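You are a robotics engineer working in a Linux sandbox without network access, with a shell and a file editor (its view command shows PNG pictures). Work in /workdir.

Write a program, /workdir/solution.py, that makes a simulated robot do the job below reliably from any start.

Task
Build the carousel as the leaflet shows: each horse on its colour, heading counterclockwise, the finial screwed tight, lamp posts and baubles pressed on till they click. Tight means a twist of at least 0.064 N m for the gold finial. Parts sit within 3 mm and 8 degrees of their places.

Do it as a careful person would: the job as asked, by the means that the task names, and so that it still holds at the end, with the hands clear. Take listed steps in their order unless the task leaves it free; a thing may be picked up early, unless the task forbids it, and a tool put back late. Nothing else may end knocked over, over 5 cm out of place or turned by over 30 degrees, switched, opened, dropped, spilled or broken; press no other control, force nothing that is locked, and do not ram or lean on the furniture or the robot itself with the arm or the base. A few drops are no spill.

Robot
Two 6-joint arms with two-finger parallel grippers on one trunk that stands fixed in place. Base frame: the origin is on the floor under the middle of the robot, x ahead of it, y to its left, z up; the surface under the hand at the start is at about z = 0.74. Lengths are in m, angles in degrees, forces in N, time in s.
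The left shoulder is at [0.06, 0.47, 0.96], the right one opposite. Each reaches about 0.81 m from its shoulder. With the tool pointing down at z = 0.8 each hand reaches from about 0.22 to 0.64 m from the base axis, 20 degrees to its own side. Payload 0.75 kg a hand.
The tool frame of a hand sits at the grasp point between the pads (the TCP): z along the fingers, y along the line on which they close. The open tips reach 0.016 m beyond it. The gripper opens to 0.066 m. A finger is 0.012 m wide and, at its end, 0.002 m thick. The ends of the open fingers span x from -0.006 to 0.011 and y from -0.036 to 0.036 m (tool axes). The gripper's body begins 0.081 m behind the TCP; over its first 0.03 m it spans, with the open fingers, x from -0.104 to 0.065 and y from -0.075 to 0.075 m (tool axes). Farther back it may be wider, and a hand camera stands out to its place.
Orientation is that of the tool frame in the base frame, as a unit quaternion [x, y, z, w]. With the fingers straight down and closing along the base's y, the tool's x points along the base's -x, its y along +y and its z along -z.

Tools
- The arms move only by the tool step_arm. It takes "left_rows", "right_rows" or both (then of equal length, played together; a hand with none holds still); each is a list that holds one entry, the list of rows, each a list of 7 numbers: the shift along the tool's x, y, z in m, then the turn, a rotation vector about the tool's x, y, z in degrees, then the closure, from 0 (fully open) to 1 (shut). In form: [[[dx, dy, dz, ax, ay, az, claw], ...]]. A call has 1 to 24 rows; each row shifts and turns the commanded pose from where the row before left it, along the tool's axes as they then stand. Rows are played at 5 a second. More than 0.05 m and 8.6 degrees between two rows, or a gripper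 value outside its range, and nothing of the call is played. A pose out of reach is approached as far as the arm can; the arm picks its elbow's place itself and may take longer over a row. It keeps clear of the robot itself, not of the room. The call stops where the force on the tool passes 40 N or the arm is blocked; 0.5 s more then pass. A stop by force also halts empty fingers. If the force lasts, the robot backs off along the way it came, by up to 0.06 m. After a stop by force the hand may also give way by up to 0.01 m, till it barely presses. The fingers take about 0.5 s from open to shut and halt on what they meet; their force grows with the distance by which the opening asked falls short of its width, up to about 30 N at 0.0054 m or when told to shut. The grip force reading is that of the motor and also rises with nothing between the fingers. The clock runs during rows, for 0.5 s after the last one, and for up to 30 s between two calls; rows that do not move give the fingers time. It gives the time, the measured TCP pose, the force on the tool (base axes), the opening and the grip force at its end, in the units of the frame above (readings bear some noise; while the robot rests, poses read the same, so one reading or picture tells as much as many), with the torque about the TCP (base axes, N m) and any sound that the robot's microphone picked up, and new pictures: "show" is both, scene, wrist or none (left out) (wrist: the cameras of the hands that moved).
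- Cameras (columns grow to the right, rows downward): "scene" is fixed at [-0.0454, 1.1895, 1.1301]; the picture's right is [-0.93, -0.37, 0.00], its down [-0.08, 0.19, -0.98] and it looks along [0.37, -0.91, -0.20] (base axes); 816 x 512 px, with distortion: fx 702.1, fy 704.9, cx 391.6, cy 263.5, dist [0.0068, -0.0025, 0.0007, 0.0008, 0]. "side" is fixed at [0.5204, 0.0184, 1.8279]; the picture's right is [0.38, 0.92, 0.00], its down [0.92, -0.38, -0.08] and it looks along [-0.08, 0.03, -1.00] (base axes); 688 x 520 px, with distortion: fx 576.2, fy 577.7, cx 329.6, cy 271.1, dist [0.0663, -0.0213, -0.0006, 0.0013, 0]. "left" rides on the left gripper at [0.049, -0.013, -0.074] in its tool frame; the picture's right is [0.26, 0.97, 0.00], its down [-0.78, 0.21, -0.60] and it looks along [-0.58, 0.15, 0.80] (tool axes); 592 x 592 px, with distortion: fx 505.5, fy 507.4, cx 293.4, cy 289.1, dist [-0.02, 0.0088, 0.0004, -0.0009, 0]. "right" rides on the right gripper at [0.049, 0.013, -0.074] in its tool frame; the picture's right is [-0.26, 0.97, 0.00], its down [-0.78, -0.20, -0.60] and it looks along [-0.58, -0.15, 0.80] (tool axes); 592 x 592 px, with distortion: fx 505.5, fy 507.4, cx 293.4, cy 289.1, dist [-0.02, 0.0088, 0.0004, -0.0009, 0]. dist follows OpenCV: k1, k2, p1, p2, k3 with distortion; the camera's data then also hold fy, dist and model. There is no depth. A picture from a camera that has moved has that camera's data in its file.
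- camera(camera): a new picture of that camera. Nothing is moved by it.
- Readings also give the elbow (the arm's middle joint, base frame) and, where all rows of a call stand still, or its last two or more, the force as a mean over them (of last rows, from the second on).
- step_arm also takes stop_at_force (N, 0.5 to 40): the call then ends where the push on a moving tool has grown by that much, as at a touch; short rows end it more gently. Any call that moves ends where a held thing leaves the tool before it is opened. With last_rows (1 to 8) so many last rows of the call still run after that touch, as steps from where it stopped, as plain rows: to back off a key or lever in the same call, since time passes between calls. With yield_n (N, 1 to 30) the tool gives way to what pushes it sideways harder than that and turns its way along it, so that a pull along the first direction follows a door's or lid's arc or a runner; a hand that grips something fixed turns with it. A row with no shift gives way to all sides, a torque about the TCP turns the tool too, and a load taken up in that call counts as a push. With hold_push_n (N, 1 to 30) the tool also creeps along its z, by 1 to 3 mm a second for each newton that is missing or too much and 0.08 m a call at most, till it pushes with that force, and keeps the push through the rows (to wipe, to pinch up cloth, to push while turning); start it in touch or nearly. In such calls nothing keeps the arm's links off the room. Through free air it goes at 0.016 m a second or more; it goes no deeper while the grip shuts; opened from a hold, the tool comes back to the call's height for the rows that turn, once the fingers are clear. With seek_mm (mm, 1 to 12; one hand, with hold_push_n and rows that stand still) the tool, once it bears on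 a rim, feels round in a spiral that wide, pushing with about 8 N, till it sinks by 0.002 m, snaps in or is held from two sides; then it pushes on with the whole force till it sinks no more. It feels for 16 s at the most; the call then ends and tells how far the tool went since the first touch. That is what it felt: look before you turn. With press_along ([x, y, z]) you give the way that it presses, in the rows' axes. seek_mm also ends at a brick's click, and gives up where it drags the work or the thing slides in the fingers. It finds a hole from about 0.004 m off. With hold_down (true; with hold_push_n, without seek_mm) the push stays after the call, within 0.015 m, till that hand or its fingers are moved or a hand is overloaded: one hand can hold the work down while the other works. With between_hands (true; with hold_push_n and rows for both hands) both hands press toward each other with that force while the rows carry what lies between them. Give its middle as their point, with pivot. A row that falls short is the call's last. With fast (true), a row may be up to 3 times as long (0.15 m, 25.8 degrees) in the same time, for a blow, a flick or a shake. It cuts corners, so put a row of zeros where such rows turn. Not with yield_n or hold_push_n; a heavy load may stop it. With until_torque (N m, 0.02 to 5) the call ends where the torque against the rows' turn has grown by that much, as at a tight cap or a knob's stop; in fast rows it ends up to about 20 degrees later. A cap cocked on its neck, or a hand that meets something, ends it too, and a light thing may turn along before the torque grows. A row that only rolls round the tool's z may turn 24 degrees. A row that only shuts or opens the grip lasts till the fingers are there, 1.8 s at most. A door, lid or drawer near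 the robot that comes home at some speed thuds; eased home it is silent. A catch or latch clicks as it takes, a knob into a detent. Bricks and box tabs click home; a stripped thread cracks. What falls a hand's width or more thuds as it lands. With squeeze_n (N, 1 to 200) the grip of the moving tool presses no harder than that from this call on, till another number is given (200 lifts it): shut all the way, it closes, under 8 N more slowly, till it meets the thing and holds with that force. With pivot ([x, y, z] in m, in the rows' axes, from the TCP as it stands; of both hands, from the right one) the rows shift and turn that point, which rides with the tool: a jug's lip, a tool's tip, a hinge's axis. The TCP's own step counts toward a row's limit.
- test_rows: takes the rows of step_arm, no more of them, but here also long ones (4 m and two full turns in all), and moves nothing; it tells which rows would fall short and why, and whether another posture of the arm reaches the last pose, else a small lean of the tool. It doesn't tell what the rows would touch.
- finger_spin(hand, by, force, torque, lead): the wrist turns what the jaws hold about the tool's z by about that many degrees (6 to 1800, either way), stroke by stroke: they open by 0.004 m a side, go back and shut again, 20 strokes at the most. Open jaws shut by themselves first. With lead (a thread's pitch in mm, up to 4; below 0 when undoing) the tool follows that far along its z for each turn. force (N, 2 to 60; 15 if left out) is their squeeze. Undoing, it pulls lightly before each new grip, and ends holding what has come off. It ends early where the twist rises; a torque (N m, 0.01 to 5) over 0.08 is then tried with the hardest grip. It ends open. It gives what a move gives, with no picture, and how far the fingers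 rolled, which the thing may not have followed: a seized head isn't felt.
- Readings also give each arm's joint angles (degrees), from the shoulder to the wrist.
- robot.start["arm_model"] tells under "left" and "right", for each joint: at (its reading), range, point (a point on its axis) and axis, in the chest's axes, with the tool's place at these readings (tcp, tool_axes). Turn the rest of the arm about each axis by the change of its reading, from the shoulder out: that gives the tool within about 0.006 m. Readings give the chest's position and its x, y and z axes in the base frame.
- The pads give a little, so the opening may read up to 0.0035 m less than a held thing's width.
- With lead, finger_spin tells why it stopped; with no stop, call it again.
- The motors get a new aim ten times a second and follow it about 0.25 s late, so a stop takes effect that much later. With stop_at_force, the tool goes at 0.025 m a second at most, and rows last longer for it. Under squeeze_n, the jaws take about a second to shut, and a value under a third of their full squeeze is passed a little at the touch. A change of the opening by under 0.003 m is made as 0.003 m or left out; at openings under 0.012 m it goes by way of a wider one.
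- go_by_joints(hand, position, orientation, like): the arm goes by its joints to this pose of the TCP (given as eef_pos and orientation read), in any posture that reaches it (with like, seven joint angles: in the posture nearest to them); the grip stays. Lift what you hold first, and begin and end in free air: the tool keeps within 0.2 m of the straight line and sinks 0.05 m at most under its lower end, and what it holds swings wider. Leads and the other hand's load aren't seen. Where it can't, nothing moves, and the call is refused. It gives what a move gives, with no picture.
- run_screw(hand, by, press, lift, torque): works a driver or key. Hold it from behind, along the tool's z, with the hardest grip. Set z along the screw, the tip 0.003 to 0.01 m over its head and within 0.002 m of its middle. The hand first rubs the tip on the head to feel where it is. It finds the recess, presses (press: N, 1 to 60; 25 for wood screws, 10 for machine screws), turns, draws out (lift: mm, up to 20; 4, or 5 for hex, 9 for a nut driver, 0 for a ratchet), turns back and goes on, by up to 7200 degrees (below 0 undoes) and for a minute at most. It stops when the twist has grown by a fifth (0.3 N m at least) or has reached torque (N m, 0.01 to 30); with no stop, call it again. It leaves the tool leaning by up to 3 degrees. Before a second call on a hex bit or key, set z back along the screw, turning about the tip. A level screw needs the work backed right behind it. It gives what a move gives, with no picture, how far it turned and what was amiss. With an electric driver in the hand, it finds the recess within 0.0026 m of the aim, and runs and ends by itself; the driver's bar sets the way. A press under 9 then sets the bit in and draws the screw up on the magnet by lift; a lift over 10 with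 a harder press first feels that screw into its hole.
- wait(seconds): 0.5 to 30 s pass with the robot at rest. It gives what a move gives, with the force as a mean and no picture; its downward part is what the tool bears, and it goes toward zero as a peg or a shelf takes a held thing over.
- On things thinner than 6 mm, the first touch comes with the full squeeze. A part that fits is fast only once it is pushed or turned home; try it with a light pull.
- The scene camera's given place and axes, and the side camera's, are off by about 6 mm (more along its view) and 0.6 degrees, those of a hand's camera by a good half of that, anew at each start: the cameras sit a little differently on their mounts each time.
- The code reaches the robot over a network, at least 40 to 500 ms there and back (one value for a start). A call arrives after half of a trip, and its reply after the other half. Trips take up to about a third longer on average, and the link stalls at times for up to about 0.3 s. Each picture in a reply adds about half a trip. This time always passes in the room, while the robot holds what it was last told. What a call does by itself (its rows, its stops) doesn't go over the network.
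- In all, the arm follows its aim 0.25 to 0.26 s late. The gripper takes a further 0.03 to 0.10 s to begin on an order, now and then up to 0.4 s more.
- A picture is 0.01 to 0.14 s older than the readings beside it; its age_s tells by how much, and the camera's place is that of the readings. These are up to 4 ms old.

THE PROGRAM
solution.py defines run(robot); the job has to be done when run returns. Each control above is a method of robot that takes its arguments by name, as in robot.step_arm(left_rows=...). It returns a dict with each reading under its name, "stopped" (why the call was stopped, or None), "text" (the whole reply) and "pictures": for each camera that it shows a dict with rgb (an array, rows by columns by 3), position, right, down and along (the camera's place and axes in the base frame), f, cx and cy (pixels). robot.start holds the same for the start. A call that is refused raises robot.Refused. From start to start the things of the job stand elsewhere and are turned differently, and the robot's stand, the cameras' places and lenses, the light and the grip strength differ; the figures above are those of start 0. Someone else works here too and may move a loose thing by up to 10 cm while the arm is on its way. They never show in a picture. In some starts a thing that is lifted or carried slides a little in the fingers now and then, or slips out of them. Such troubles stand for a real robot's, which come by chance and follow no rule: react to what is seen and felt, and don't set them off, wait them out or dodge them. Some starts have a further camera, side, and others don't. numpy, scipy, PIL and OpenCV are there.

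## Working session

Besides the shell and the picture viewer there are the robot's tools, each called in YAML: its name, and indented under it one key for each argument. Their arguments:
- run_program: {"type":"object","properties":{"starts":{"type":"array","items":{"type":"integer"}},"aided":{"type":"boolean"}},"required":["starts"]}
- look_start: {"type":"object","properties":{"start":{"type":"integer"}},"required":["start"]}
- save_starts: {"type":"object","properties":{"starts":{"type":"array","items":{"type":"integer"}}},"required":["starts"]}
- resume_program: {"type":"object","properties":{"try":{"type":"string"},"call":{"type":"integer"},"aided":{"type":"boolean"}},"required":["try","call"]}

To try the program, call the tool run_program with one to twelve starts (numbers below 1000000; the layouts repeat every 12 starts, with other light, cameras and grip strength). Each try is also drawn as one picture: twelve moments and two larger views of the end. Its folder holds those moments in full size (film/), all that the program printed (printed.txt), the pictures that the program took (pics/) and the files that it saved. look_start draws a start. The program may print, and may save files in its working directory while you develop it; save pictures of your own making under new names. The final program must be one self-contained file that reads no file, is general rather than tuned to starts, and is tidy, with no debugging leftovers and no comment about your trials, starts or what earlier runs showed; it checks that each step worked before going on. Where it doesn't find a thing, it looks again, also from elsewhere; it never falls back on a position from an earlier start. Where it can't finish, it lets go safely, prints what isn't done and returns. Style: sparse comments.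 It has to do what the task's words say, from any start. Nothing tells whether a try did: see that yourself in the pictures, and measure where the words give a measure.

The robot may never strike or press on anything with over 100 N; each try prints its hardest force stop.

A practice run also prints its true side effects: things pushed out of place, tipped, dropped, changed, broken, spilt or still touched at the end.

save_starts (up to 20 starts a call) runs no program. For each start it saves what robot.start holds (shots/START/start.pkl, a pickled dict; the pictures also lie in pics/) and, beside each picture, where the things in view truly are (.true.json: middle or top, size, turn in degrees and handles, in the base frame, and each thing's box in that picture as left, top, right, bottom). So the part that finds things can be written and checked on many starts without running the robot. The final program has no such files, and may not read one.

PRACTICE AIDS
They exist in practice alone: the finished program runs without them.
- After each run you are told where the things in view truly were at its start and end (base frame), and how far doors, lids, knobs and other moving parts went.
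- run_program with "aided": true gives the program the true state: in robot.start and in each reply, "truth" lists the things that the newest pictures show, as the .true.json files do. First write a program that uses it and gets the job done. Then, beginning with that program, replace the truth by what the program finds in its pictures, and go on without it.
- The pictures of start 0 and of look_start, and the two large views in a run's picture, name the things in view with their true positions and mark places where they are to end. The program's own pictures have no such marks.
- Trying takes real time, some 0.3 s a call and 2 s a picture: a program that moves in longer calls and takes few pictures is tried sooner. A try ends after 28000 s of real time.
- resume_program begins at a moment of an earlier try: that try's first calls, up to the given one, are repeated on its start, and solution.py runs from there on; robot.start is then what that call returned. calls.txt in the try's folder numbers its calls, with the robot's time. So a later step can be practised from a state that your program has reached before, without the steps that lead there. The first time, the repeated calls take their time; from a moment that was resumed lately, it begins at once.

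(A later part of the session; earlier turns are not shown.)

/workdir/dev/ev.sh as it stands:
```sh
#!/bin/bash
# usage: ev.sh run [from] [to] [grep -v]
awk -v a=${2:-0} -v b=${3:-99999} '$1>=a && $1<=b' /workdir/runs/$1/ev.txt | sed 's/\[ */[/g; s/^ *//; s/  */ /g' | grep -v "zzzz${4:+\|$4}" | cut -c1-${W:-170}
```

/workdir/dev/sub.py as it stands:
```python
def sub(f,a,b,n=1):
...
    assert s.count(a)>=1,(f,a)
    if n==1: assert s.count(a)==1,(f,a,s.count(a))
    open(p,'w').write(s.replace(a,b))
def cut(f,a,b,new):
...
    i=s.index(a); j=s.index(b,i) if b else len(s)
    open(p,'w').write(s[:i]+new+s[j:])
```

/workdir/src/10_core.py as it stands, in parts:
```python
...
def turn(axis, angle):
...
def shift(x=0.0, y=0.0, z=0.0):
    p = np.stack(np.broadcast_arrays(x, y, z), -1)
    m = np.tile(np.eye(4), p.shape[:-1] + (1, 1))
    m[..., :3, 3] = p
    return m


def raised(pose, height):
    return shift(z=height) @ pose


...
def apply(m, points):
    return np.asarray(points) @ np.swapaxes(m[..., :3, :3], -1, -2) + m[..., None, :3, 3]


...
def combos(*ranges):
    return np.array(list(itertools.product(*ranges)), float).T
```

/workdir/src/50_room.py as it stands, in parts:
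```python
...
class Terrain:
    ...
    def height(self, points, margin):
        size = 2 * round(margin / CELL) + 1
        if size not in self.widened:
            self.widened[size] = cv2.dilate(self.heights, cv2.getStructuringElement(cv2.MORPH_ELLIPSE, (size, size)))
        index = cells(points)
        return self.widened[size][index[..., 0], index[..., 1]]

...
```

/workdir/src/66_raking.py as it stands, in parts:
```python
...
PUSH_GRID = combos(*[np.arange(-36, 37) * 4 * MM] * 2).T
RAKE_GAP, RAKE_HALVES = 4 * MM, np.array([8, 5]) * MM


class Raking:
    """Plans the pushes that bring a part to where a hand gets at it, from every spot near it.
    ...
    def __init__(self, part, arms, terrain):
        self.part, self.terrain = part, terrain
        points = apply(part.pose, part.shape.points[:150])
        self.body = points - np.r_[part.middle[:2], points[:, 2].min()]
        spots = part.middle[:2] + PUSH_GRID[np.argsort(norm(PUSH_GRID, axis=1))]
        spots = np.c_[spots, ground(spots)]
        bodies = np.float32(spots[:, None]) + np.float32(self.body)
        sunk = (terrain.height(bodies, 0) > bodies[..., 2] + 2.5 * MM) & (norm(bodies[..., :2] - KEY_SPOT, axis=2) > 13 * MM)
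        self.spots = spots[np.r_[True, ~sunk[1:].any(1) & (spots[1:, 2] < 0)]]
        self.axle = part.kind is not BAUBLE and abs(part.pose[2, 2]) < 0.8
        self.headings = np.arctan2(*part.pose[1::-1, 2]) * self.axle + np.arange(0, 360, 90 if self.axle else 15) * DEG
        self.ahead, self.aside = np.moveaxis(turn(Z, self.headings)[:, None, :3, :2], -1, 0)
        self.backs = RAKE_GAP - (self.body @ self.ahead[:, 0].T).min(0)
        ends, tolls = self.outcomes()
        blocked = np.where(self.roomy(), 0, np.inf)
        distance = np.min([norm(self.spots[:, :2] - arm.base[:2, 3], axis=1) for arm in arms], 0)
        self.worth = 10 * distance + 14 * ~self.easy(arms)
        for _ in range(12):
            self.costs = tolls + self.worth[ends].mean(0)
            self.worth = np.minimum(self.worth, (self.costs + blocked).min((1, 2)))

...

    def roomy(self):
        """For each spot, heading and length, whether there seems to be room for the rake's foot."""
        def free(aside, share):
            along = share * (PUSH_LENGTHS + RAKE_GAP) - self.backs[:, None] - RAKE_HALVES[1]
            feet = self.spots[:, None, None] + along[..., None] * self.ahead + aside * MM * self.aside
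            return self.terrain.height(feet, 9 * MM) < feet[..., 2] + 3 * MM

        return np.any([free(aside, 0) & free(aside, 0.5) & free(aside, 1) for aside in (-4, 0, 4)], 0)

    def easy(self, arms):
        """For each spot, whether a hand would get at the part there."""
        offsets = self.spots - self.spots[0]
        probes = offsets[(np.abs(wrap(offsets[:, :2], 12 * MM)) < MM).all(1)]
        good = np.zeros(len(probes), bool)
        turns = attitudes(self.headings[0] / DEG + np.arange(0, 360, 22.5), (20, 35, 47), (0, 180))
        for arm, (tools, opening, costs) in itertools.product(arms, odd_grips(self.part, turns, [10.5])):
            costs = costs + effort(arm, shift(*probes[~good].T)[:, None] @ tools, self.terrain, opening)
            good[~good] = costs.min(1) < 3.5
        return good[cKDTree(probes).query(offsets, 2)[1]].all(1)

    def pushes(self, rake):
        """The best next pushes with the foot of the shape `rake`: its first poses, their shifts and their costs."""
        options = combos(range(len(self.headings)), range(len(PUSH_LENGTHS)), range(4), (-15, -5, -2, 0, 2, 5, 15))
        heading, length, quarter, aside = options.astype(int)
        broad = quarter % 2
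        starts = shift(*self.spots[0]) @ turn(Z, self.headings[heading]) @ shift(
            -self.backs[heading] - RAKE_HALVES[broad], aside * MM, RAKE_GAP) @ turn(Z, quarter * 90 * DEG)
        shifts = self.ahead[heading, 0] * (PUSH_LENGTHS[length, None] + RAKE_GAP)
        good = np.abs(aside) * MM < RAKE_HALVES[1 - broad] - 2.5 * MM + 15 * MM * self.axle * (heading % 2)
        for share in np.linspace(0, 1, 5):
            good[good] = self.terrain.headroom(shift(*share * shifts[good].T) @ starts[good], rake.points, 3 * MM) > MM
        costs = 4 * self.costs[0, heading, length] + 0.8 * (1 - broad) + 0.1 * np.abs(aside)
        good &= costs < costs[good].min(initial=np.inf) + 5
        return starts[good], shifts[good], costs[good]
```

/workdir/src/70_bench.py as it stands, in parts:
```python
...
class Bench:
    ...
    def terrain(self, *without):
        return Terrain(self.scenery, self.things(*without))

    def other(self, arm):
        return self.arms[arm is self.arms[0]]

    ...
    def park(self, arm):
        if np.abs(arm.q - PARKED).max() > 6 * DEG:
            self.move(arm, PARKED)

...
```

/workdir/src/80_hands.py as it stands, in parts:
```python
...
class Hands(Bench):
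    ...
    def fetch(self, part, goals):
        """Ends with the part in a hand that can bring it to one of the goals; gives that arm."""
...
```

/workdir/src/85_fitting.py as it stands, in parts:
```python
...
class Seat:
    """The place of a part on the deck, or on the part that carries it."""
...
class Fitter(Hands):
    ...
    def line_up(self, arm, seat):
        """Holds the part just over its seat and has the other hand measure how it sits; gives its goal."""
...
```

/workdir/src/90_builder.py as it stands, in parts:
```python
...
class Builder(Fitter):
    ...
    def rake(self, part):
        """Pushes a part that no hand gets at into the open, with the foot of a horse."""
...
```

```bash
cd /workdir; cat src/85_fitting.py src/90_builder.py
```

```text
# ---------------------------------------------------------------- fitting parts

AIM_SPOTS = combos(*[np.arange(-2, 2.01, 0.1) * MM] * 2).T
THUMB_GAP, THREAD = 5 * MM, 6 * MM
FINIAL_OPENING, FINIAL_SQUEEZE, FINIAL_TORQUE = FINIAL.width + FINGER_ROOM, 14, 0.08


class Seat:
    """The place of a part on the deck, or on the part that carries it."""

    def __init__(self, offset, carrier=None):
        self.offset, self.carrier = offset, carrier

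    @property
    def base(self):
        return (self.carrier.shape, self.carrier.pose) if self.carrier else DECK_IN_PLACE

    @property
    def pose(self):
        return self.base[1] @ self.offset


class Fitter(Hands):
    """Sets parts into their seats with one hand while the other hand's camera watches."""

    def watch_posts(self, watcher, points):
        """Postures from which the free arm's camera sees these points, their costs and the costs of pairing them."""
        blockers, middle = self.things() + limbs(self.other(watcher)), points.mean(0)
        q, sights, cost = viewpoints(watcher, middle, (0.15, 0.18, 0.22, 0.27), self.surroundings(watcher), 22 * MM)
        eyes = (watcher.tool(q) @ watcher.mount)[:, :3, 3]
        hidden = np.mean([cast(p, unit(eyes - p), blockers)[0] < norm(eyes - p, axis=1) for p in points], 0)
        cost = 0.3 * cost + 8 * hidden + 10 * norm(eyes - middle, axis=1) + 8 * (sights[:, 2] + 0.5) ** 2
        level = unit(sights[:, :2])
        return q, cost, 4 * (level @ level.T) ** 2 + 0.1 * norm(q - q[:, None], axis=2)

    def witness(self, watcher):
        view = watcher.look()
        view.screens += limbs(self.other(watcher))[:3]
        view.cover([])
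        return view

    def register(self, views, seat):
        """Sets the poses of these views right by the thing that bears the seat."""
        if seat.carrier and seat.carrier.kind is CANOPY:
            seat.carrier.pose = self.measure(seat.carrier, seat.carrier.pose, views, (1, 1, 0.3, 1, 1, 5))[0]
        shape, pose = seat.base
        others = [thing for thing in self.things() if thing[0] is not shape] + sum(map(burden, self.arms), [])
        stiffness = np.diag(np.repeat([1 / (1.5 * MM), 1 / (0.5 * DEG)], 3) ** 2)
        for view in views:
            seen, view.met, _, _ = fit_shape(shape, pose, [view], lambda p: (stiffness, gap(p, pose)), others, (10, 6, 4, 3, 2, 2))
            view.pose = pose @ inv(seen) @ view.pose
            view.screens = [(screen, pose @ inv(seen) @ place) for screen, place in view.screens]
        return views

    def watch(self, watcher, points, seat):
        """Two views of these points from different sides."""
        q, cost, pairing = self.watch_posts(watcher, points)
        partners = (cost + pairing).min(1, initial=np.inf)
        first = self.move_to_best(watcher, q, cost + partners + 1e-3 * norm(q - watcher.q, axis=1))
        view = self.witness(watcher)
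        self.move_to_best(watcher, q, cost + pairing[first])
        return self.register([view, self.witness(watcher)], seat)

    def approach(self, arm, seat):
        kind = arm.part.kind
        cost, _, goal = best_pose(arm, seat.pose[None], self.terrain(), 2 * MM, rise=kind.mouth + LINE_UP)
        if not np.isfinite(cost):
            raise Trouble(f"the {kind.name} cannot be brought to its place in this grip")
        self.hover(arm, raised(goal, kind.mouth) @ inv(arm.hold))

    def line_up(self, arm, seat):
        """Holds the part just over its seat and has the other hand measure how it sits; gives its goal."""
        part, mouth = arm.part, arm.part.kind.mouth
        arm.glide(raised(facing(part.kind.period, arm.held(), seat.pose), mouth + LINE_UP) @ inv(arm.hold))
        views = self.watch(self.other(arm), apply(seat.pose, [(0, 0, mouth + z * MM) for z in (0, 12, 24)]), seat)
        if not self.refit_hold(arm, views, lambda start: self.measure(part, start, views)):
            raise Trouble(f"the {part.kind.name} does not sit well in the hand")
        if part.kind in COLUMNS:
            arm.hold = inv(arm.tool()) @ self.square_up(part, arm.held(), views)
        return facing(part.kind.period, arm.held(), seat.pose)

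    def peck(self, arm, goal, tries=6):
        """Sets the part lightly on the likeliest spots, one after the other, till it sinks in."""
        mouth, foot = raised(goal, arm.part.kind.mouth), arm.hold[:3, 3]
        depth = np.clip(0.45 * arm.part.kind.mouth, 2.8 * MM, 4.5 * MM)
        bite = min(0.76 * depth, 0.6 * arm.part.kind.mouth)
        arm.poise(raised(mouth, 4 * MM) @ inv(arm.hold), foot, 0.8 * MM, 3)
        odds, drift = bell(AIM_SPOTS, 0.5 * MM), np.zeros(2)
        for _ in range(tries):
            spot = AIM_SPOTS[cv2.GaussianBlur(odds.reshape(41, 41), (0, 0), 3).argmax()]
            arm.land(shift(*spot - drift, -depth) @ mouth @ inv(arm.hold))
            offset = (arm.held() - mouth)[:3, 3]
            if -bite - 0.2 * MM < offset[2] < 2.2 * MM - depth:
                arm.play([arm.aim + arm.give(1.5 * DOWN, foot)] * 2)
            if (arm.held() - mouth)[2, 3] < -bite:
                return True
            drift += 0.4 * (offset[:2] - spot)
            odds *= 1 - 0.9 * bell(AIM_SPOTS - offset[:2], 0.33 * MM)
        return False

    def enter(self, arm, seat):
        """Gets the part into its seat, as far as it goes without force; gives the pose that it has when home."""
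        kind = arm.part.kind
        self.approach(arm, seat)
        for _ in range(6):
            goal = self.line_up(arm, seat)
            if norm(gap(arm.held(), goal)[3:]) > 7 * DEG:
                arm.lift(LINE_UP)
                self.approach(arm, seat)
            elif self.peck(arm, goal):
                views, held = self.register([self.witness(self.other(arm))], seat), arm.held()
                pose, quality = refine(kind, held, views, self.things(), anchored(kind, held, (1, 1, 3, 4, 4, 1)))
                goal = shift(*(held - goal)[:2, 3]) @ goal
                entered = quality > 0.3 and (pose - seat.pose)[2, 3] < max(kind.mouth - 1.2 * MM, 1.2 * MM)
                if entered and self.sink(arm, goal):
                    return goal
        raise Trouble(f"the {kind.name} does not go in")

    def sink(self, arm, goal):
        """Slides a part down into its seat; False if it sticks."""
        for height in np.arange(0, arm.part.kind.mouth, 12 * MM)[::-1]:
            arm.glide(raised(goal, height) @ inv(arm.hold), pace=4 * MM)
            if (arm.held() - goal)[2, 3] > height + 12 * MM:
                break
        arm.play([arm.aim + arm.give(2 * DOWN, arm.hold[:3, 3])] * 2)
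        return (arm.held() - goal)[2, 3] < 5 * MM

    def clicks(self):
        return sum("snap" in sound for arm in self.arms for sound in arm.sounds)

    def press(self, arm, point, floor, clicks):
        """Presses harder and harder with a point of the tool, till there is one more click or it sinks to the floor."""
        aim = arm.aim
        for force in range(6, 40, 3):
            if self.clicks() > clicks or apply(arm.tool(), [point])[0, 2] < floor:
                break
            arm.play([aim + arm.give(force * DOWN, point)] * 2)

    def thumb(self, part):
        """Presses a part home with the fingertips on its top."""
        top, clicks = raised(part.pose, 2 * part.shape.middle[2] - MM), self.clicks()
        corners = shift(*PAD_END) @ shift(-5 * MM * np.clip(SLANTS / (15 * DEG), -1, 1))
        tools = top @ SPINS @ inv(corners @ turn(Y, np.pi - SLANTS))[:, None]
        costs = np.array([effort(arm, tools, self.terrain(part), THUMB_GAP) for arm in self.arms]) + 3 * SLANT_COSTS[:, None]
        if not np.isfinite(costs.min()):
            raise Trouble(f"no hand gets at the top of the {part.kind.name}")
        side, slant, spin = np.unravel_index(costs.argmin(), costs.shape)
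        arm, tool, point = self.arms[side], tools[slant, spin], corners[slant, :3, 3]
        self.hover(arm, tool)
        arm.rest(4, THUMB_GAP)
        arm.poise(raised(tool, 6 * MM), point, 0.8 * MM)
        arm.land(raised(tool, -2 * MM))
        self.press(arm, point, top[2, 3] - 9 * MM, clicks)
        arm.slacken()
        arm.lift(HOVER)

    def inspect(self, part, seat):
        """Measures a part that has been let go; gives how far it is from its seat, as a nudge."""
        watcher = min(self.arms, key=lambda arm: -norm(arm.tool()[:2, 3] - part.pose[:2, 3]))
        views = self.watch(watcher, apply(part.pose, part.shape.points[:5]), seat)
        part.pose, quality = self.measure(part, part.pose, views, (1.5, 1.5, 2, 4, 4, 5))
        if quality < 0.35:
            part.state = MISSING
            raise Trouble(f"the {part.kind.name} is not in its place")
        if part.kind is LOWER:
            part.pose = self.square_up(part, part.pose, views)
        middle = shift(*part.shape.middle)
        return gap(facing(part.kind.period, part.pose, seat.pose) @ middle, part.pose @ middle)

    def screw(self, finial, seat):
        """Turns the finial down till it withstands the torque."""
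        terrain, home = self.terrain(finial), raised(upright(seat.pose), -THREAD)
        arm, tools = max(((arm, longest_stroke(arm, raised(home, 2 * MM), hold, terrain))
                          for hold in holds(FINIAL)[::-1] for arm in self.arms), key=lambda stroke: len(stroke[1]))
        if len(tools) < 5:
            raise Trouble("no hand can turn the finial")
        start = raised(tools[0], finial.pose[2, 3] - home[2, 3])
        arm.rest(2, FINIAL_OPENING)
        self.hover(arm, start)
        arm.poise(raised(start, 8 * MM), PAD_END, 1.5 * MM, 3)
        arm.land(start)
        arm.confirm(start, 3 * MM)
        try:
            self.wind(arm, finial, home, tools)
        finally:
            arm.rest(2, FINIAL_OPENING, squeeze_n=200)
            arm.lift(HOVER)

    def wind(self, arm, finial, home, tools):
        """Turns stroke by stroke, first with open fingers, till the torque twice in a row is well over that of free turning.

        The fingers squeeze so lightly that they slide on the finial before its thread is harmed."""
        bits = np.array_split(np.arange(1, len(tools)), round(len(tools) / 6))
        free, firm, late = [[] for _ in bits], 0, 0.0
        for count in range(int(11 * len(SPINS) / len(tools))):
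            pose, quality = self.measure(finial, finial.pose, [self.witness(arm)], (1.5, 1.5, 2, 2, 2, 2))
            if quality < 0.35:
                raise Trouble("the finial is not to be seen")
            left = np.clip(pose[2, 3] - home[2, 3], 0, THREAD)
            finial.pose, stroke, low = raised(home, left), raised(tools, left - MM), left < 1.5 * MM
            late += low * len(tools) / len(SPINS)
            if count:
                arm.rest(4, 0, squeeze_n=FINIAL_SQUEEZE + 4 * np.clip(late // 1.2 - 1, 0, 2))
                if abs(arm.opening - 23 * MM) > 2.4 * MM:
                    raise Trouble("the fingers have missed the finial")
            for bit, torques in zip(bits, free):
                arm.glide(*stroke[bit])
                if count and low:
                    firm = (firm + 1) * (arm.wrench[5] > np.median(torques) + FINIAL_TORQUE)
                else:
                    torques.append(arm.wrench[5])
                if firm == 2:
                    return
            arm.rest(2, FINIAL_OPENING, squeeze_n=200)
            arm.glide(*raised(stroke[::-1], MM))
        raise Trouble("the finial does not get tight")

# ---------------------------------------------------------------- the leaflet

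QUARTERS = turn(Z, np.arange(4) * 90 * DEG)
# The kind of part, the kind that carries it and its pose on that. The canopy is set a little ahead,
# as screwing the finial down takes up the play of the columns.
STEPS = [*((POST, None, QUARTERS[k] @ shift(47 * MM, 47 * MM)) for k in (0, 3, 1, 2)),
         *((HORSES[k], None, QUARTERS[k] @ shift(48 * MM, 0, -10 * MM) @ QUARTERS[1]) for k in (0, 1, 3, 2)),
         (LOWER, None, shift(z=-10 * MM)),
         (UPPER, LOWER, shift(z=40 * MM)),
         (CANOPY, UPPER, shift(z=50 * MM) @ turn(Z, 2.5 * DEG)),
         (FINIAL, CANOPY, shift(z=46 * MM + THREAD)),
         *((BAUBLE, CANOPY, QUARTERS[k] @ shift(54 * MM, 0, 21.7 * MM)) for k in (0, 1, 3, 2))]
AWKWARD = 7


def built_before(kind):
    """The (shape, pose) pairs of all that will stand when the last part of this kind is fetched."""
    last = max(index for index, step in enumerate(STEPS) if step[0] is kind)
    things, poses = [DECK_IN_PLACE], {None: np.eye(4)}
    for fitted, carrier, offset in STEPS[:last]:
        poses[fitted] = poses[carrier] @ offset
        things.append((fitted.shape, poses[fitted]))
    return things


class Builder(Fitter):
    """Works through the leaflet's steps."""

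    def __init__(self, robot):
        super().__init__(robot)
        self.done = self.clicks_before = 0

    def grip_cost(self, part, terrain=None):
        return best_grip(part, self.arms, terrain or self.terrain(part))[0]

    def move_aside(self, part):
        _, arm, tool, opening = best_grip(part, self.arms, self.terrain(part))
        if self.grasp(arm, part, tool, opening):
            self.set_aside(arm)

    def rake(self, part):
        """Pushes a part that no hand gets at into the open, with the foot of a horse."""
        horses = [horse for horse in self.those(LOOSE, *HORSES) if horse is not part and self.grip_cost(horse) < AWKWARD]
        if not horses:
            raise Trouble(f"no hand gets at the {part.kind.name}")
        base = self.nearer(part.middle).base[:2, 3]
        horse, arm = min(horses, key=lambda h: abs(norm(h.middle[:2] - base) - 0.45) - h.pose[2, 2]), None
        for _ in range(12):
            terrain = self.terrain(part, horse)
            starts, shifts, costs = pushes(part, horse.shape, self.arms, terrain)
            if not len(starts):
                raise Trouble(f"the {part.kind.name} cannot be pushed")
            fresh, arm = arm is None, arm or self.fetch(horse, starts[np.argsort(costs)[:8]])
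            cost, index, start = best_pose(arm, starts, terrain, 0, costs)
            if not np.isfinite(cost):
                break
            self.hover(arm, start @ inv(arm.hold))
            if fresh:
                self.line_up(arm, Seat(raised(start, 8 * MM)))
                self.park(self.other(arm))
            arm.poise(raised(start, 6 * MM) @ inv(arm.hold), arm.hold[:3, 3], 1.5 * MM, 3)
            arm.land(start @ inv(arm.hold))
            arm.confirm(start @ inv(arm.hold), 4 * MM)
            arm.glide(shift(*shifts[index]) @ start @ inv(arm.hold), pace=4 * MM)
            arm.lift(HOVER)
            part.pose, part.state = shift(*shifts[index]) @ part.pose, MISSING
            self.find()
            if part.state != LOOSE or self.grip_cost(part) < AWKWARD - 2:
                break
        self.set_aside(arm)

    def open_up(self, part):
        """Makes a part easier to get at, by moving a neighbour that is in the way or else by raking it out."""
        neighbours = [p for p in self.those(LOOSE) if p is not part and self.grip_cost(p) < AWKWARD]
        cost, _, tool, opening = best_grip(part, self.arms, self.terrain(part, *neighbours))
        if cost < AWKWARD:
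            blockers = [p for p in neighbours
                        if not Terrain(self.scenery - 1, [(p.shape, p.pose)]).clears(tool[None], opening, 3 * MM)]
        else:
            blockers = [p for p in neighbours if norm(p.middle - part.middle) < 0.1]
        if blockers:
            self.move_aside(min(blockers, key=lambda p: norm(p.middle - part.middle)))
        else:
            self.rake(part)

    def make_way(self):
        """Moves the parts away that no hand would get at once the carousel is growing."""
        for _ in range(16):
            shut_in = [part for part in self.those(LOOSE)
                       if self.grip_cost(part, Terrain(self.scenery, built_before(part.kind))) > AWKWARD]
            if not shut_in:
                return
            cost, part = min(((self.grip_cost(part), part) for part in shut_in), key=lambda option: option[0])
            if cost < AWKWARD:
                self.move_aside(part)
            else:
                self.open_up(part)

    def choose(self, kind):
        """The loose part of this kind that is easiest to take."""
        for _ in range(4):
            parts = self.those(LOOSE, kind)
            if not parts:
                raise Trouble(f"no {kind.name} is to be found")
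            cost, part = min(((self.grip_cost(part), part) for part in parts), key=lambda option: option[0])
            if np.isfinite(cost):
                return part
            self.open_up(part)
        raise Trouble(f"no hand gets at the {kind.name}")

    def set_in(self, kind, seat):
        """Fetches a part and leaves it in its seat."""
        part = self.choose(kind)
        if kind in COLUMNS:
            self.examine(part)
        arm = self.fetch(part, seat.pose[None])
        self.clicks_before = self.clicks()
        goal = self.enter(arm, seat)
        if kind in (POST, BAUBLE):
            self.press(arm, arm.hold[:3, 3], goal[2, 3] - 5 * MM, self.clicks_before)
        self.let_go(arm, facing(kind.period, goal, seat.pose), FITTED)
        return part

    def step(self, kind, carrier, offset):
        """Does one step of the leaflet, or what is left of it, and checks it."""
        seat = Seat(offset, carrier and self.those(FITTED, carrier)[0])
        there = [part for part in self.those(FITTED, kind) if norm((part.pose - seat.pose)[:3, 3]) < 0.02]
        part = there[0] if there else self.set_in(kind, seat)
        if kind in (POST, BAUBLE) and self.clicks() > self.clicks_before:
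            return
        miss = self.inspect(part, seat)
        if kind is FINIAL:
            miss[2] = max(miss[2], 0)
        if norm(miss[:3]) > 2.6 * MM or norm(miss[3:5]) > 4.5 * DEG or abs(miss[5]) > 6.5 * DEG:
            part.state = LOOSE
            raise Trouble(f"the {kind.name} does not sit well")
        if kind is FINIAL:
            self.screw(part, seat)
        elif kind in (POST, BAUBLE):
            self.thumb(part)
            if self.clicks() == self.clicks_before:
                raise Trouble(f"the {kind.name} does not click")
            part.pose = seat.pose

    def recover(self):
        """Lifts the hands out of the work, empties them and looks for what is missing."""
        for arm in self.arms:
            if np.abs(arm.q - PARKED).max() > 6 * DEG:
                arm.lift(HOVER / 2 + (arm.part.kind.mouth if arm.part else 0))
        for arm in self.arms:
            if arm.part:
                self.set_aside(arm)

    def persist(self, job, *arguments, tries=6):
        for arm in self.arms:
            arm.mishaps = []
        for attempt in range(1, tries + 1):
            try:
                if attempt > 1:
                    self.recover()
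                    self.find()
                return job(*arguments)
            except Trouble as trouble:
                print(f"Trouble: {trouble}.")
                if attempt == tries:
                    raise

    def build(self):
        self.survey()
        self.persist(self.make_way)
        for step in STEPS[self.done:]:
            self.persist(self.step, *step)
            self.done += 1

    def withdraw(self):
        if any(arm.part for arm in self.arms):
            self.recover()
        for arm in sorted(self.arms, key=lambda arm: -norm(arm.tool()[:2, 3])):
            self.park(arm)


def run(robot):
    builder = Builder(robot)
    for job in (builder.build, builder.withdraw):
        try:
            job()
        except (Trouble, robot.Refused) as trouble:
            print(f"Giving up: {trouble}.")
    undone = [kind.name for kind, _, _ in STEPS[builder.done:]]
    print("Not done: " + ", ".join(undone) + "." if undone else "The carousel is built.")
```

```bash
cd /workdir; cat dev/h.py; cat dev/t64.py; cat dev/sv.py; cat dev/dry.py; cat build.py; cat dev/sub.py; cat dev/known.py
```

```text
"""full dev runs with traces (out.txt: every call; ev.txt: events) and checkpoints ck_<time>.pkl"""
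from x import *
import lib, traceback, resource, io
SHARED={f'k{i}':k for i,k in enumerate(SEARCH_ORDER)}; SHARED.update({f's{i}':k.shape for i,k in enumerate(SEARCH_ORDER)})
class Stop(BaseException): pass
class P(pickle.Pickler):
    def persistent_id(s,o):
        if isinstance(o,Log): return 'robot'
        if isinstance(o,(Kind,Shape)): return next((n for n,v in SHARED.items() if v is o),None)
        if isinstance(o,dict) and 'time_s' in o: return 'reply'
def save_ck(b,tag):
    t=now(b)
    with open('ck_%06.1f.pkl'%t,'wb') as f: P(f).dump((b,RANDOM.bit_generator.state))
    return t
def load_ck(path,robot):
    class U(pickle.Unpickler):
        def persistent_load(s,n): return robot if n=='robot' else robot.start if n=='reply' else SHARED[n]
    b,st_=U(open(path,'rb')).load(); RANDOM.bit_generator.state=st_
    for a in b.arms: a.__dict__.setdefault('mishaps',[])
    b.scenery=np.float32(np.maximum(b.scenery,b.platform())); return b
def now(b): return max(a.reply['time_s'] for a in b.arms)
def mm(p): return '(%s)'%','.join('%.1f'%v for v in np.ravel(p)/MM)
def short(k): return k.name.replace('lamp ','').replace(' column','').replace(' horse','H')
TRUE={}
NAME={k:n for n,k in KINDS.items()}
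def tru(b,part,pose=None):
    """error of the believed pose against the latest truth"""
    pose=part.pose if pose is None else pose
    if pose is None or b.O is None: return ''
    c=apply(pose,[mid(NAME[part.kind])])[0]; T=[t for t in TRUE.get('last',[]) if t['name']==NAME[part.kind]]
    if not T: return ' [no truth]'
    t=min(T,key=lambda t:norm(np.array(t['centre'])-b.O-c)); e=np.array(t['centre'])-b.O-c
    return ' [true-%s tilt%d yaw%d vs tilt%d yaw%d]'%(mm(e),t['tilt'],t['yaw'],np.arccos(np.clip(pose[2,2],-1,1))/DEG,np.arctan2(pose[1,0],pose[0,0])/DEG)
def instrument(b,cap,wall,until):
    EV=open('ev.txt','w',buffering=1); t0=time.time(); C=type(b); depth=[0]; b_troubles=[0]
    def ev(s): line='%4d t%.0f %s%s'%(b.robot.n,now(b),' '*depth[0],s); EV.write(line+'\n'); print('#',s)
    lib.ev=ev
    hook(b); note=Arm.note
    def n3(arm,reply):
        note(arm,reply)
        if reply.get('truth') and reply.get('pictures'): TRUE['last']=reply['truth']
        if reply.get('heard'): ev('HEARD %s'%reply['heard'])
        if reply['stopped']: ev('STOPPED %s %s'%(callers(),reply['stopped']))
        if time.time()-t0>wall: raise Stop('wall time')
    Arm.note=n3
    def wrap_(name,before=None,after=None,cls=C):
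        f=getattr(cls,name)
        def g(s,*a,**k):
            if before: ev(name+' '+before(s,*a,**k)); depth[0]+=1
            try: r=f(s,*a,**k)
            finally: depth[0]-=bool(before)
            if after: ev(name+' -> '+after(r,s,*a,**k))
            return r
        setattr(cls,name,g)
    def stepping(s,kind,*a):
        if until is not None and s.done>=until: raise Stop('until')
        return '%d %s ck=%.1f cpu%.0f wall%.0f mem%d'%(s.done,short(kind),save_ck(s,'step'),time.process_time(),time.time()-t0,resource.getrusage(0).ru_maxrss/1024)
    def listing(s): return ' '.join('%s%s'%(short(p.kind),'?' if p.state==MISSING else '(%d,%d,t%d)'%(*p.middle[:2]/MM,np.arccos(np.clip(p.pose[2,2],-1,1))/DEG)) for p in s.parts if p.state in(LOOSE,MISSING))
    wrap_('step',stepping); wrap_('make_way',lambda s:'ck=%.1f'%save_ck(s,''))
    wrap_('map_bench',None,lambda r,s,v:'%d views cpu%.0f %s'%(len(v),time.process_time(),listing(s)))
    wrap_('find',lambda s:' '.join(short(p.kind) for p in s.those(MISSING)),None)
    wrap_('seek',None,lambda r,s,*a:'missing '+' '.join(short(p.kind) for p in s.those(MISSING)))
    wrap_('grasp',lambda s,arm,p,t,o:'%s %s %s %s op%.0f'%(short(p.kind),mm(p.middle),arm.side[0],desc(t),o/MM))
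    wrap_('sight',None,lambda r,s,p,v:mm(p.middle)+tru(s,p))
    wrap_('feel_hold',None,lambda r,s,arm:'op%.1f'%(arm.opening/MM)+tru(s,arm.part,arm.held()))
    wrap_('line_up',None,lambda r,s,arm,seat:desc(arm.tool())+tru(s,arm.part,arm.held()))
    wrap_('peck',None,lambda r,s,arm,g,**k:'%s %s'%(r,mm((arm.held()-g)[:3,3])))
    wrap_('press',None,lambda r,s,arm,p,f,c:'clicks+%d z-floor %.1f F%s'%(s.clicks()-c,(apply(arm.tool(),[p])[0,2]-f)/MM,np.round(arm.wrench[:3])))
    wrap_('sink',None,lambda r,s,arm,g:'%s %s'%(r,mm((arm.held()-g)[:3,3])))
    wrap_('inspect',None,lambda r,s,p,seat:'%s %s'%(mm(r[:3]),np.round(r[3:]/DEG,1))+tru(s,p))
    wrap_('wind',lambda s,arm,f,h,t:'%s n%d %s'%(arm.side,len(t),desc(t[0])),lambda r,s,arm,f,h,t:'z%.1f'%(f.pose[2,3]/MM))
    glide=Arm.glide; tq=[]
    def g2(arm,*a,**k):
        who=sys._getframe(1); glide(arm,*a,**k)
        if who.f_code.co_name=='wind':
            if arm.opening<.03 or not who.f_locals['count']: tq.append('%.2f'%arm.wrench[5])
            if len(a)==len(who.f_locals['tools']) or who.f_locals['firm']: ev('stroke left%.1f M %s'%(who.f_locals['left']/MM,' '.join(tq))); tq.clear()
    Arm.glide=g2
    wrap_('put_down',lambda s,arm,pose,*a:'%s tilt%d %s'%(mm(pose[:3,3]),np.arccos(np.clip(pose[2,2],-1,1))/DEG,a))
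    for n in('rake','open_up','move_aside','thumb','examine'): wrap_(n,lambda s,p:short(p.kind)+mm(p.middle))
    wrap_('set_aside',lambda s,arm:arm.side); wrap_('recover',lambda s:''); wrap_('withdraw',lambda s:'')
    wrap_('calibrate',None,lambda r,s,arm,*a:'%s n%d err%s'%(arm.side,len(r),np.round(arm.errors[:6]/DEG,1)))
    init=Trouble.__init__
    def ti(s,*a):
        init(s,*a); names=[f.name for f in traceback.extract_stack() if '/src/' in f.filename]
        ev('TROUBLE %s @ %s'%(a[0],' '.join(names[-6:])))
    Trouble.__init__=ti
    rec=C.recover
    def rec2(s):
        b_troubles[0]+=1
        if b_troubles[0]>cap: raise Stop('too many troubles')
        return rec(s)
    C.recover=rec2
    return ev
def origin(robot):
    import os
    return np.array([.525,Y0.get(int(os.getcwd().split('start')[-1])%12,0),.79])
def go(robot,cap=8,wall=7000,until=None,ck=None,job=None):
    out=sys.stdout; sys.stdout=open('out.txt','w',buffering=1); log=Log(robot)
    if ck:
        b=load_ck('/workdir/runs/'+ck,log); b.survey=lambda:None
    else: b=Builder(log); b.O=origin(robot)
    ev=instrument(b,cap,wall,until); res='ok'
    try:
        if job: job(b)
        elif ck:
            del b.survey
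            if not b.done: b.persist(b.make_way)
            for step in STEPS[b.done:]: b.persist(b.step,*step); b.done+=1
        else: b.build()
        if not job: b.withdraw()
    except (Stop,Trouble) as e: res='END %s'%e
    except Exception: res='EXC '+traceback.format_exc()[-700:]
    ev(res+' cpu%.0f'%time.process_time()); print('done',b.done,'t%.0f'%now(b),res[-200:],file=out)
"""raking plans in the ideal model"""
from known import *
import time
ims=[]
for s in map(int,sys.argv[1:]):
    b=offline(s,Builder)
    for p in b.parts:
        if p.kind in(POST,BAUBLE,FINIAL) and p.middle[0]>.06:
            c=b.grip_cost(p)
            if c<4.5: continue
            neigh=[n for n in b.those(LOOSE) if n is not p and norm(n.middle-p.middle)<.1 and b.grip_cost(n)<AWKWARD]
            for n in neigh: n.state=MISSING
            line='L%d %s (%d,%d) ax%d cost%.1f/%.1f:'%(s,p.kind.name,*p.middle[:2]/MM,np.arctan2(*p.pose[1::-1,2])/DEG,c,b.grip_cost(p)); keep=p.pose
            for i in range(9):
                if b.grip_cost(p)<5: break
                t=time.process_time(); R=Raking(p,b.arms,b.terrain(p)); st,sh,co=R.pushes(HORSES[0].shape); t=time.process_time()-t
                if not i:
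                    im=np.zeros((73,73,3),np.uint8); ij=np.round((R.spots[:,:2]-R.spots[0,:2])/.004).astype(int)+36
                    im[72-ij[:,0],72-ij[:,1]]=cv2.applyColorMap(np.uint8(np.clip((R.worth-6)*16,0,255))[:,None],cv2.COLORMAP_JET)[:,0]; im[36,36]=255
                    im=cv2.resize(im,None,fx=4,fy=4,interpolation=0); cv2.putText(im,line[:22],(3,14),0,.45,(255,255,255)); ims.append(im)
                if not len(st): line+=' NONE'; break
                k=co.argmin(); d=sh[k]*(1-RAKE_GAP/norm(sh[k])); p.pose=shift(*d)@p.pose; p.pose=dropped(p.shape,p.pose[None])[0]
                line+=' h%d/%d->(%d,%d)Q%.1f'%(np.arctan2(d[1],d[0])/DEG,norm(d)/MM+.5,*p.middle[:2]/MM,co[k]/4)
            print(line,'end%.1f'%b.grip_cost(p),'t%.1f'%t if i else '',flush=True); p.pose=keep
            for n in neigh: n.state=LOOSE
show_=[im for im in ims]; 
from an import show
show(ims,5)
"""survey views of run 026, cached: sv(start) -> builder, views, truth"""
from an import *
import os
def sv(s,run='026'):
    run=f'{run}_start{s}'; f=f'/workdir/runs/{run}/survey.pkl'; b=builder(run,0)
    if not os.path.exists(f):
        end=int([l for l in open(f'/workdir/runs/{run}/ev.txt') if 'make_way' in l][0].split()[0])
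        C=calls(run,range(end+1)); R=[C[n][2] for n in range(1,end+1) if C[n][2] and C[n][2].get('pictures')]
        pickle.dump((R,C[0][2]['truth']),open(f,'wb'))
    R,T=pickle.load(open(f,'rb')); V=[]
    for a in b.arms: a.whites=[]
    for r in R:
        a=[a for a in b.arms if a.side in r['pictures']][0]; a.note(r); a.rest=lambda **k:None; V.append(a.look())
    return b,V,[dict(t,c=np.array(t['centre'])-b.O) for t in T]
def crop(v,c,r=.06,size=160,im=None):
    p=v.project(c[None])[0]; d=r/norm(c-v.pose[:3,3])*505; im=v.rgb if im is None else im
    M=np.float32([[-size/2/d,0,size/2+p[0]*size/2/d],[0,-size/2/d,size/2+p[1]*size/2/d]])
    return cv2.warpAffine(im,M,(size,size))
PAL=np.array([(200,160,90),(110,110,110),(255,200,0),(255,255,255),(150,0,255),(0,200,170),(255,80,150),(0,0,0),(0,0,0),(0,0,255),(0,0,0)],float)
def classes(v):
    o=ODDS[:,v.shades].copy(); o[PALE]=0
    return np.uint8(np.einsum('kij,kc->ijc',o,PAL).clip(0,255))
if __name__=='__main__':
    ims=[]
    for s,name in((22,'white horse'),(23,NAME[UPPER]),(13,NAME[UPPER])):
        b,V,T=sv(s); c=[t for t in T if t['name']==name][0]['c']
        for v in V: v.cover([DECK_IN_PLACE])
        near=best_views(c,V,8)
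        ims+=[crop(v,c)[...,::-1] for v in near]+[crop(v,c,im=classes(v))[...,::-1] for v in near]
        print(s,c,[V.index(v) for v in near],[round(norm(v.pose[:3,3]-c),2) for v in near],[np.round(np.median(a.whites,0),2) for a in b.arms])
    show(ims,8)
"""dry run of the planning on a kinematic mock, no vision"""
from x import *
from mock import Mock
import traceback
class M(Mock):
    def step_arm(s,show=None,**k):
        r=Mock.step_arm(s,None,**k); s.t=getattr(s,'t',0)+.8
        for h in ('left','right'):
            if h+'_rows' in k: s.t+=.2*len(k[h+'_rows'][0])
            if s.o[h]<1e-4: r[h+'_opening']=s.width
        return r
    def go_by_joints(s,**k):
        s.t=getattr(s,'t',0)+2.2; r=Mock.go_by_joints(s,**k)
        for h in ('left','right'):
            if s.o[h]<1e-4: r[h+'_opening']=s.width
        return r
class V:
    screens=[]
    def cover(s,*a): pass
Arm.look=lambda arm:(arm.rest(),V())[1]
class Dry(Builder):
    def persist(s,job,*a): return Builder.persist(s,job,*a,tries=3)
    n=0; log=''
    def say(s,t): s.log+=t+' '
    def sight(s,p,v): pass
    def feel_hold(s,a): pass
    def witness(s,w): return w.look()
    def register(s,v,seat): return v
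    def measure(s,p,pose,v,spread=None):
        if p.kind is FINIAL and spread==(1.5,1.5,2,2,2,2): return raised(pose,-3*MM),.8
        return pose,.8
    def wind(s,arm,f,h,t): s.say('stroke%d'%((len(t)-1)*7.5))
    def square_up(s,c,pose,*a): return pose
    def survey(s): pass
    def find(s):
        for p in s.those(MISSING):
            spot=np.r_[p.middle[:2],ground(p.middle)]; s.look_at(s.nearer(spot),spot,.27); p.state=LOOSE
            if p.pose[2,2]<.95: p.pose=dropped(p.shape,(shift(*p.middle)@turn(Z,np.arctan2(p.pose[1,2],p.pose[0,2]))@turn(Y,p.kind.rests[1])@shift(*-p.shape.middle))[None])[0]
            s.say('->(%d,%d)'%tuple(p.middle[:2]/MM))
    def clicks(s): return s.n
    def press(s,*a): s.n+=1
    def grasp(s,arm,part,tool,opening):
        s.robot.width=.023 if part.kind is FINIAL else part.kind.width-MM
        s.say('%s:%s%d'%(''.join(w[:2] for w in part.kind.name.split()),arm.side[0],np.arccos(-tool[2,2])/DEG)); return Builder.grasp(s,arm,part,tool,opening)
    def put_down(s,arm,pose,*a): s.say('?' if a else 'v' if pose[2,2]>.9 else '_'); Builder.put_down(s,arm,pose,*a)
    def rake(s,p): s.say('RAKE(%d,%d)'%tuple(p.middle[:2]/MM)); Builder.rake(s,p)
    def sink(s,arm,goal): s.say('=%d'%(np.arccos(-arm.tool()[2,2])/DEG)); return Builder.sink(s,arm,goal)
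    def recover(s): s.say('RECOVER'); Builder.recover(s)
import lib
_init=Trouble.__init__
def ti(s,*a):
    _init(s,*a); print('   at',' '.join(f.name for f in traceback.extract_stack()[4:-1]))
Trouble.__init__=ti
lib.refine=lambda kind,start,*a,**k:(start,.8)
if __name__=='__main__':
  for s in map(int,sys.argv[1:]):
    r=M(s); r.start=pickle.load(open(f'/workdir/dev/known{s}.pkl','rb'))['start']; b=fill(Dry(r),s); t0=time.process_time()
    try: b.build(); b.withdraw()
    except Trouble as e: print('FAIL',e); pickle.dump([(p.pose,p.state) for p in b.parts],open(f'fail{s}.pkl','wb'))
    except Exception: traceback.print_exc()
    print(s,'done',b.done,'cpu %.0f sim %.0f calls %d'%(time.process_time()-t0,r.t,r.n),b.log,flush=True)
import glob
open('/workdir/solution.py','w').write('\n'.join(open(f).read() for f in sorted(glob.glob('/workdir/src/[0-9]*.py'))))
def sub(f,a,b,n=1):
    p=f'/workdir/src/{f}'+'.py'*(f[-3:]!='.py'); s=open(p).read()
    assert s.count(a)>=1,(f,a)
    if n==1: assert s.count(a)==1,(f,a,s.count(a))
    open(p,'w').write(s.replace(a,b))
def cut(f,a,b,new):
    p=f'/workdir/src/{f}'+'.py'*(f[-3:]!='.py'); s=open(p).read()
    i=s.index(a); j=s.index(b,i) if b else len(s)
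    open(p,'w').write(s[:i]+new+s[j:])
from gt import *
def prep(s):
    b=bench(f'010_start{s}'); G=pickle.load(open(f'/workdir/dev/gt{s}.pkl','rb'))
    for v in b.views: v.cover([(DECK,np.eye(4))])
    b.map_scenery(poll(SEARCH_AREA,b.views,[WOOD,GREY]),[p for t,p in G if 'canopy' in t['name']][0])
    pickle.dump(dict(scenery=b.scenery,clutter=b.clutter,cal=[(a.stand,a.bracket,a.errors,a.sightings,a.whites) for a in b.arms],parts=[(t['name'],p) for t,p in G],key=b.robot.start['left_eef_pos'],start=b.robot.start),open(f'/workdir/dev/known{s}.pkl','wb'))
def fill(b,s):
    K=pickle.load(open(f'/workdir/dev/known{s}.pkl','rb')); b.scenery,b.clutter=K['scenery'],K['clutter']
    for a,c in zip(b.arms,K['cal']): a.stand,a.bracket,a.errors,a.sightings,a.whites=c
    b.scenery=np.float32(np.maximum(b.scenery,b.platform()))
    b.parts=[Part(KINDS[n]) for n,p in K['parts']]; b.layout=s
    for part,(n,p) in zip(b.parts,K['parts']): part.pose,part.state=levelled(part.kind,p),LOOSE
    return b
def offline(s,cls):
    class R: start=pickle.load(open(f'/workdir/dev/known{s}.pkl','rb'))['start']
    return fill(cls(R),s)
if __name__=='__main__':
    keys={}
    for s in range(12): prep(s); keys[s]=pickle.load(open(f'known{s}.pkl','rb'))['key']
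    json.dump({k:list(map(float,v)) for k,v in keys.items()},open('keys.json','w')); print(keys)
```

```bash
cd /workdir && cp -r src src_bak9 && cd dev && cat > e90.py <<'EOF'
from sub import *
sub('66_raking','''RAKE_GAP, RAKE_HALVES = 4 * MM, np.array([8, 5]) * MM
''','''RAKE_GAP, RAKE_HALVES = 4 * MM, np.array([8, 5]) * MM
RAKE_CORNERS = np.r_[combos((-8, 8), (-5, 5), [0]).T, combos((-22, 22), (-6, 6), [30]).T] * MM
''')
cut('66_raking','    def roomy(self):','    def easy(self','''    def rakes(self, heading, quarter, aside):
        """Poses of the rake behind a part at the origin, and whether it would meet the part from there."""
        broad = quarter % 2
        poses = turn(Z, self.headings[heading]) @ shift(-self.backs[heading] - RAKE_HALVES[broad], aside * MM, RAKE_GAP)
        meets = np.abs(aside) * MM < RAKE_HALVES[1 - broad] - 2.5 * MM + 15 * MM * self.axle * (heading % 2)
        return poses @ turn(Z, quarter * 90 * DEG), meets

    def roomy(self):
        """For each spot, heading and length, whether there is room for the corners of the rake."""
        free = np.zeros((len(self.spots), len(self.headings), len(PUSH_LENGTHS)), bool)
        for heading, quarter, aside in itertools.product(range(len(self.headings)), (0, 1), (-15, -5, 0, 5, 15)):
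            pose, meets = self.rakes(heading, quarter, aside)
            if meets:
                path = np.r_[0, PUSH_LENGTHS + RAKE_GAP][:, None, None] * self.ahead[heading] + apply(pose, RAKE_CORNERS)
                path = np.float32(self.spots[:, None, None]) + np.float32(path)
                clear = (self.terrain.height(path, 4.5 * MM) < path[..., 2] - MM).all(2)
                free[:, heading] |= np.logical_and.accumulate(clear, 1)[:, 1:]
        return free

''')
cut('66_raking','        broad = quarter % 2\n        starts','        for share in np.linspace','''        starts, good = self.rakes(heading, quarter, aside)
        starts, shifts = shift(*self.spots[0]) @ starts, self.ahead[heading, 0] * (PUSH_LENGTHS[length, None] + RAKE_GAP)
''')
sub('66_raking','0.8 * (1 - broad)','0.8 * (1 - quarter % 2)')
sub('66_raking','self.ahead, self.aside = np.moveaxis(turn(Z, self.headings)[:, None, :3, :2], -1, 0)','self.ahead = turn(Z, self.headings)[:, None, :3, 0]')
sub('90_builder','starts, shifts, costs = pushes(part, horse.shape, self.arms, terrain)','starts, shifts, costs = Raking(part, self.arms, terrain).pushes(horse.shape)')
sub('90_builder','fresh, arm = arm is None, arm or self.fetch(horse, starts[np.argsort(costs)[:8]])','arm = arm or self.fetch(horse, starts[np.argsort(costs)[:8]])')
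sub('90_builder','''            if fresh:
                self.line_up(arm, Seat(raised(start, 8 * MM)))
                self.park(self.other(arm))
''','')
EOF
python3 e90.py && rm -f v/m.png; time python3 t64.py 0 1 3 5 6 8 9 10 11
```

```text
L0 lamp post (128,-168) ax-34 costinf/inf: h-124/12->(121,-178)Q43.6 h-124/34->(102,-206)Q10.1 end2.0 t1.0
L0 bauble (104,-26) ax36 costinf/inf: h75/34->(112,6)Q9.0 end3.7 t1.7
L0 bauble (140,13) ax90 costinf/inf: h75/34->(149,46)Q9.0 end3.4 t1.5
L1 bauble (113,19) ax161 costinf/inf: h105/34->(104,52)Q10.0 h135/34->(80,76)Q9.0 h135/34->(56,100)Q8.0 end2.3 t1.8
L3 lamp post (110,-7) ax-61 costinf/inf: h28/12->(121,-1)Q13.8 h118/34->(104,28)Q10.3 h118/34->(88,57)Q9.4 h118/34->(72,87)Q8.3 end2.5 t0.5
L5 lamp post (137,-84) ax-89 costinf/inf: h-89/34->(137,-118)Q19.9 h-89/34->(137,-152)Q10.3 h-89/34->(137,-186)Q9.3 end3.7 t0.8
L5 bauble (105,13) ax77 costinf/inf: h105/34->(97,46)Q9.0 h105/34->(88,79)Q7.8 end2.3 t1.7
L5 bauble (145,132) ax-145 cost5.6/5.6: h75/34->(154,165)Q8.7 end3.2 t1.7
L6 lamp post (118,66) ax37 cost5.5/5.5: h127/34->(97,93)Q8.1 end2.3 t0.6
L6 bauble (136,105) ax-67 costinf/inf: h90/22->(136,127)Q11.1 h90/22->(136,149)Q8.9 end4.3 t2.0
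L8 bauble (136,75) ax-98 costinf/inf: h90/22->(136,97)Q12.7 h90/22->(136,119)Q12.1 h90/22->(136,141)Q11.7 h90/12->(136,153)Q11.2 h90/12->(136,165)Q11.2 end4.7 t1.6
L9 bauble (116,27) ax118 costinf/inf: h119/34->(99,56)Q8.7 end1.1 t1.6
L10 lamp post (109,49) ax156 costinf/inf: h66/22->(118,69)Q11.6 h156/34->(86,82)Q9.9 h156/34->(55,96)Q8.9 end1.6 t0.5
L11 bauble (113,37) ax88 costinf/inf: h-90/34->(113,3)Q9.7 end4.9 t1.5
real	1m30.647s
user	1m4.688s
sys	0m3.596s
```

```bash
cd /workdir; W=150 bash dev/ev.sh 026_start12 | head -70
```

```text
21 t46 calibrate -> left n10 err[0.2 0.4 0.2 -1.4 1.2 -1.1]
60 t112 calibrate -> right n10 err[0.4 -0.2 -0. -3.2 2.3 2.9]
76 t133 seek -> missing purpleH pinkH tealH lower upper whiteH bauble bauble bauble bauble finial post post post post
76 t133 seek -> missing 
76 t133 map_bench -> 36 views cpu55 canopy(-134,214,t6) purpleH(5,-139,t0) pinkH(-150,-122,t0) tealH(-137,-50,t0) lower(-50,-430,t1) upper(5,-294,t0) 
76 t133 make_way ck=132.9
76 t133 open_up bauble(140.4,13.1,-41.0)
76 t133 rake bauble(140.4,13.1,-41.0)
76 t133 grasp tealH (-137.9,-51.0,-5.4) l az -104 lean 39 roll 0 camover op15
80 t169 sight -> (-138.0,-50.9,-5.6) [true-(0.7,-0.5,-0.4) tilt0 yaw-172 vs tilt0 yaw-172]
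99 t200 line_up -> az -21 lean 39 roll 0 camover [true-(0.2,0.3,-0.4) tilt1 yaw-90 vs tilt0 yaw-89]
105 t213 find bauble
112 t227 seek -> missing 
118 t245 find bauble
125 t259 seek -> missing 
132 t278 find bauble
139 t292 seek -> missing 
139 t292 set_aside left
139 t292 put_down (-198.0,-20.0,-50.0) tilt0 ()
146 t307 move_aside bauble(138.1,107.5,-45.7)
146 t307 grasp bauble (138.1,107.5,-45.7) l az 0 lean 25 roll 0 camover op37
150 t316 sight -> (134.2,103.0,-44.6) [true-(-0.3,0.2,2.7) tilt86 yaw-144 vs tilt86 yaw31]
150 t316 open_up bauble(134.2,103.0,-44.6)
150 t316 move_aside post(79.9,99.2,-30.7)
150 t316 grasp post (79.9,99.2,-30.7) l az 16 lean 14 roll 0 camunder op20
153 t326 sight -> (79.2,99.5,-30.6) [true-(0.8,-0.5,-0.4) tilt90 yaw-74 vs tilt89 yaw105]
159 t336 feel_hold -> op12.6 [true-(0.9,-0.5,-0.8) tilt90 yaw-71 vs tilt89 yaw106]
159 t336 set_aside left
159 t336 put_down (-6.4,214.5,-31.2) tilt90 ()
165 t348 open_up bauble(134.2,103.0,-44.6)
165 t348 rake bauble(134.2,103.0,-44.6)
165 t348 grasp tealH (-197.8,-20.0,-6.0) l az 180 lean 33 roll 0 camover op15
169 t366 sight -> (-198.2,-19.5,-5.6) [true-(-0.5,-0.5,-0.4) tilt1 yaw0 vs tilt0 yaw0]
181 t383 TROUBLE the right camera cannot be brought there @ make_way open_up rake line_up watch move_to_best
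181 t383 recover 
182 t384 set_aside left
182 t384 put_down (-175.5,-15.5,-50.0) tilt0 ()
191 t399 find 
191 t399 make_way ck=398.6
191 t399 open_up bauble(134.2,103.0,-44.6)
191 t399 rake bauble(134.2,103.0,-44.6)
191 t399 grasp tealH (-175.2,-15.5,-6.0) l az 180 lean 33 roll 0 camover op15
194 t411 sight -> (-174.3,-15.7,-5.5) [true-(-0.5,-0.3,-0.5) tilt0 yaw0 vs tilt0 yaw0]
205 t431 TROUBLE the right camera cannot be brought there @ make_way open_up rake line_up watch move_to_best
205 t431 recover 
206 t432 set_aside left
206 t432 put_down (-175.5,-15.5,-50.0) tilt0 ()
215 t447 find 
215 t447 make_way ck=447.3
215 t447 open_up bauble(134.2,103.0,-44.6)
215 t447 rake bauble(134.2,103.0,-44.6)
215 t447 grasp tealH (-175.2,-15.5,-6.0) l az 180 lean 33 roll 0 camover op15
218 t462 sight -> (-173.8,-15.0,-5.5) [true-(-0.9,-1.0,-0.5) tilt0 yaw-1 vs tilt0 yaw0]
230 t479 TROUBLE the right camera cannot be brought there @ make_way open_up rake line_up watch move_to_best
230 t479 recover 
231 t480 set_aside left
231 t480 put_down (-175.5,-15.5,-50.0) tilt0 ()
242 t495 find 
242 t495 make_way ck=494.8
242 t495 open_up bauble(134.2,103.0,-44.6)
242 t495 rake bauble(134.2,103.0,-44.6)
242 t495 grasp tealH (-175.2,-15.5,-6.0) l az 180 lean 33 roll 0 camover op15
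245 t510 sight -> (-174.5,-15.5,-5.8) [true-(-1.2,-0.5,-0.2) tilt0 yaw0 vs tilt0 yaw0]
255 t527 TROUBLE the right camera cannot be brought there @ make_way open_up rake line_up watch move_to_best
255 t527 recover 
256 t528 set_aside left
256 t528 put_down (-175.5,-15.5,-50.0) tilt0 ()
267 t543 find 
267 t543 make_way ck=542.8
267 t543 open_up bauble(134.2,103.0,-44.6)
```

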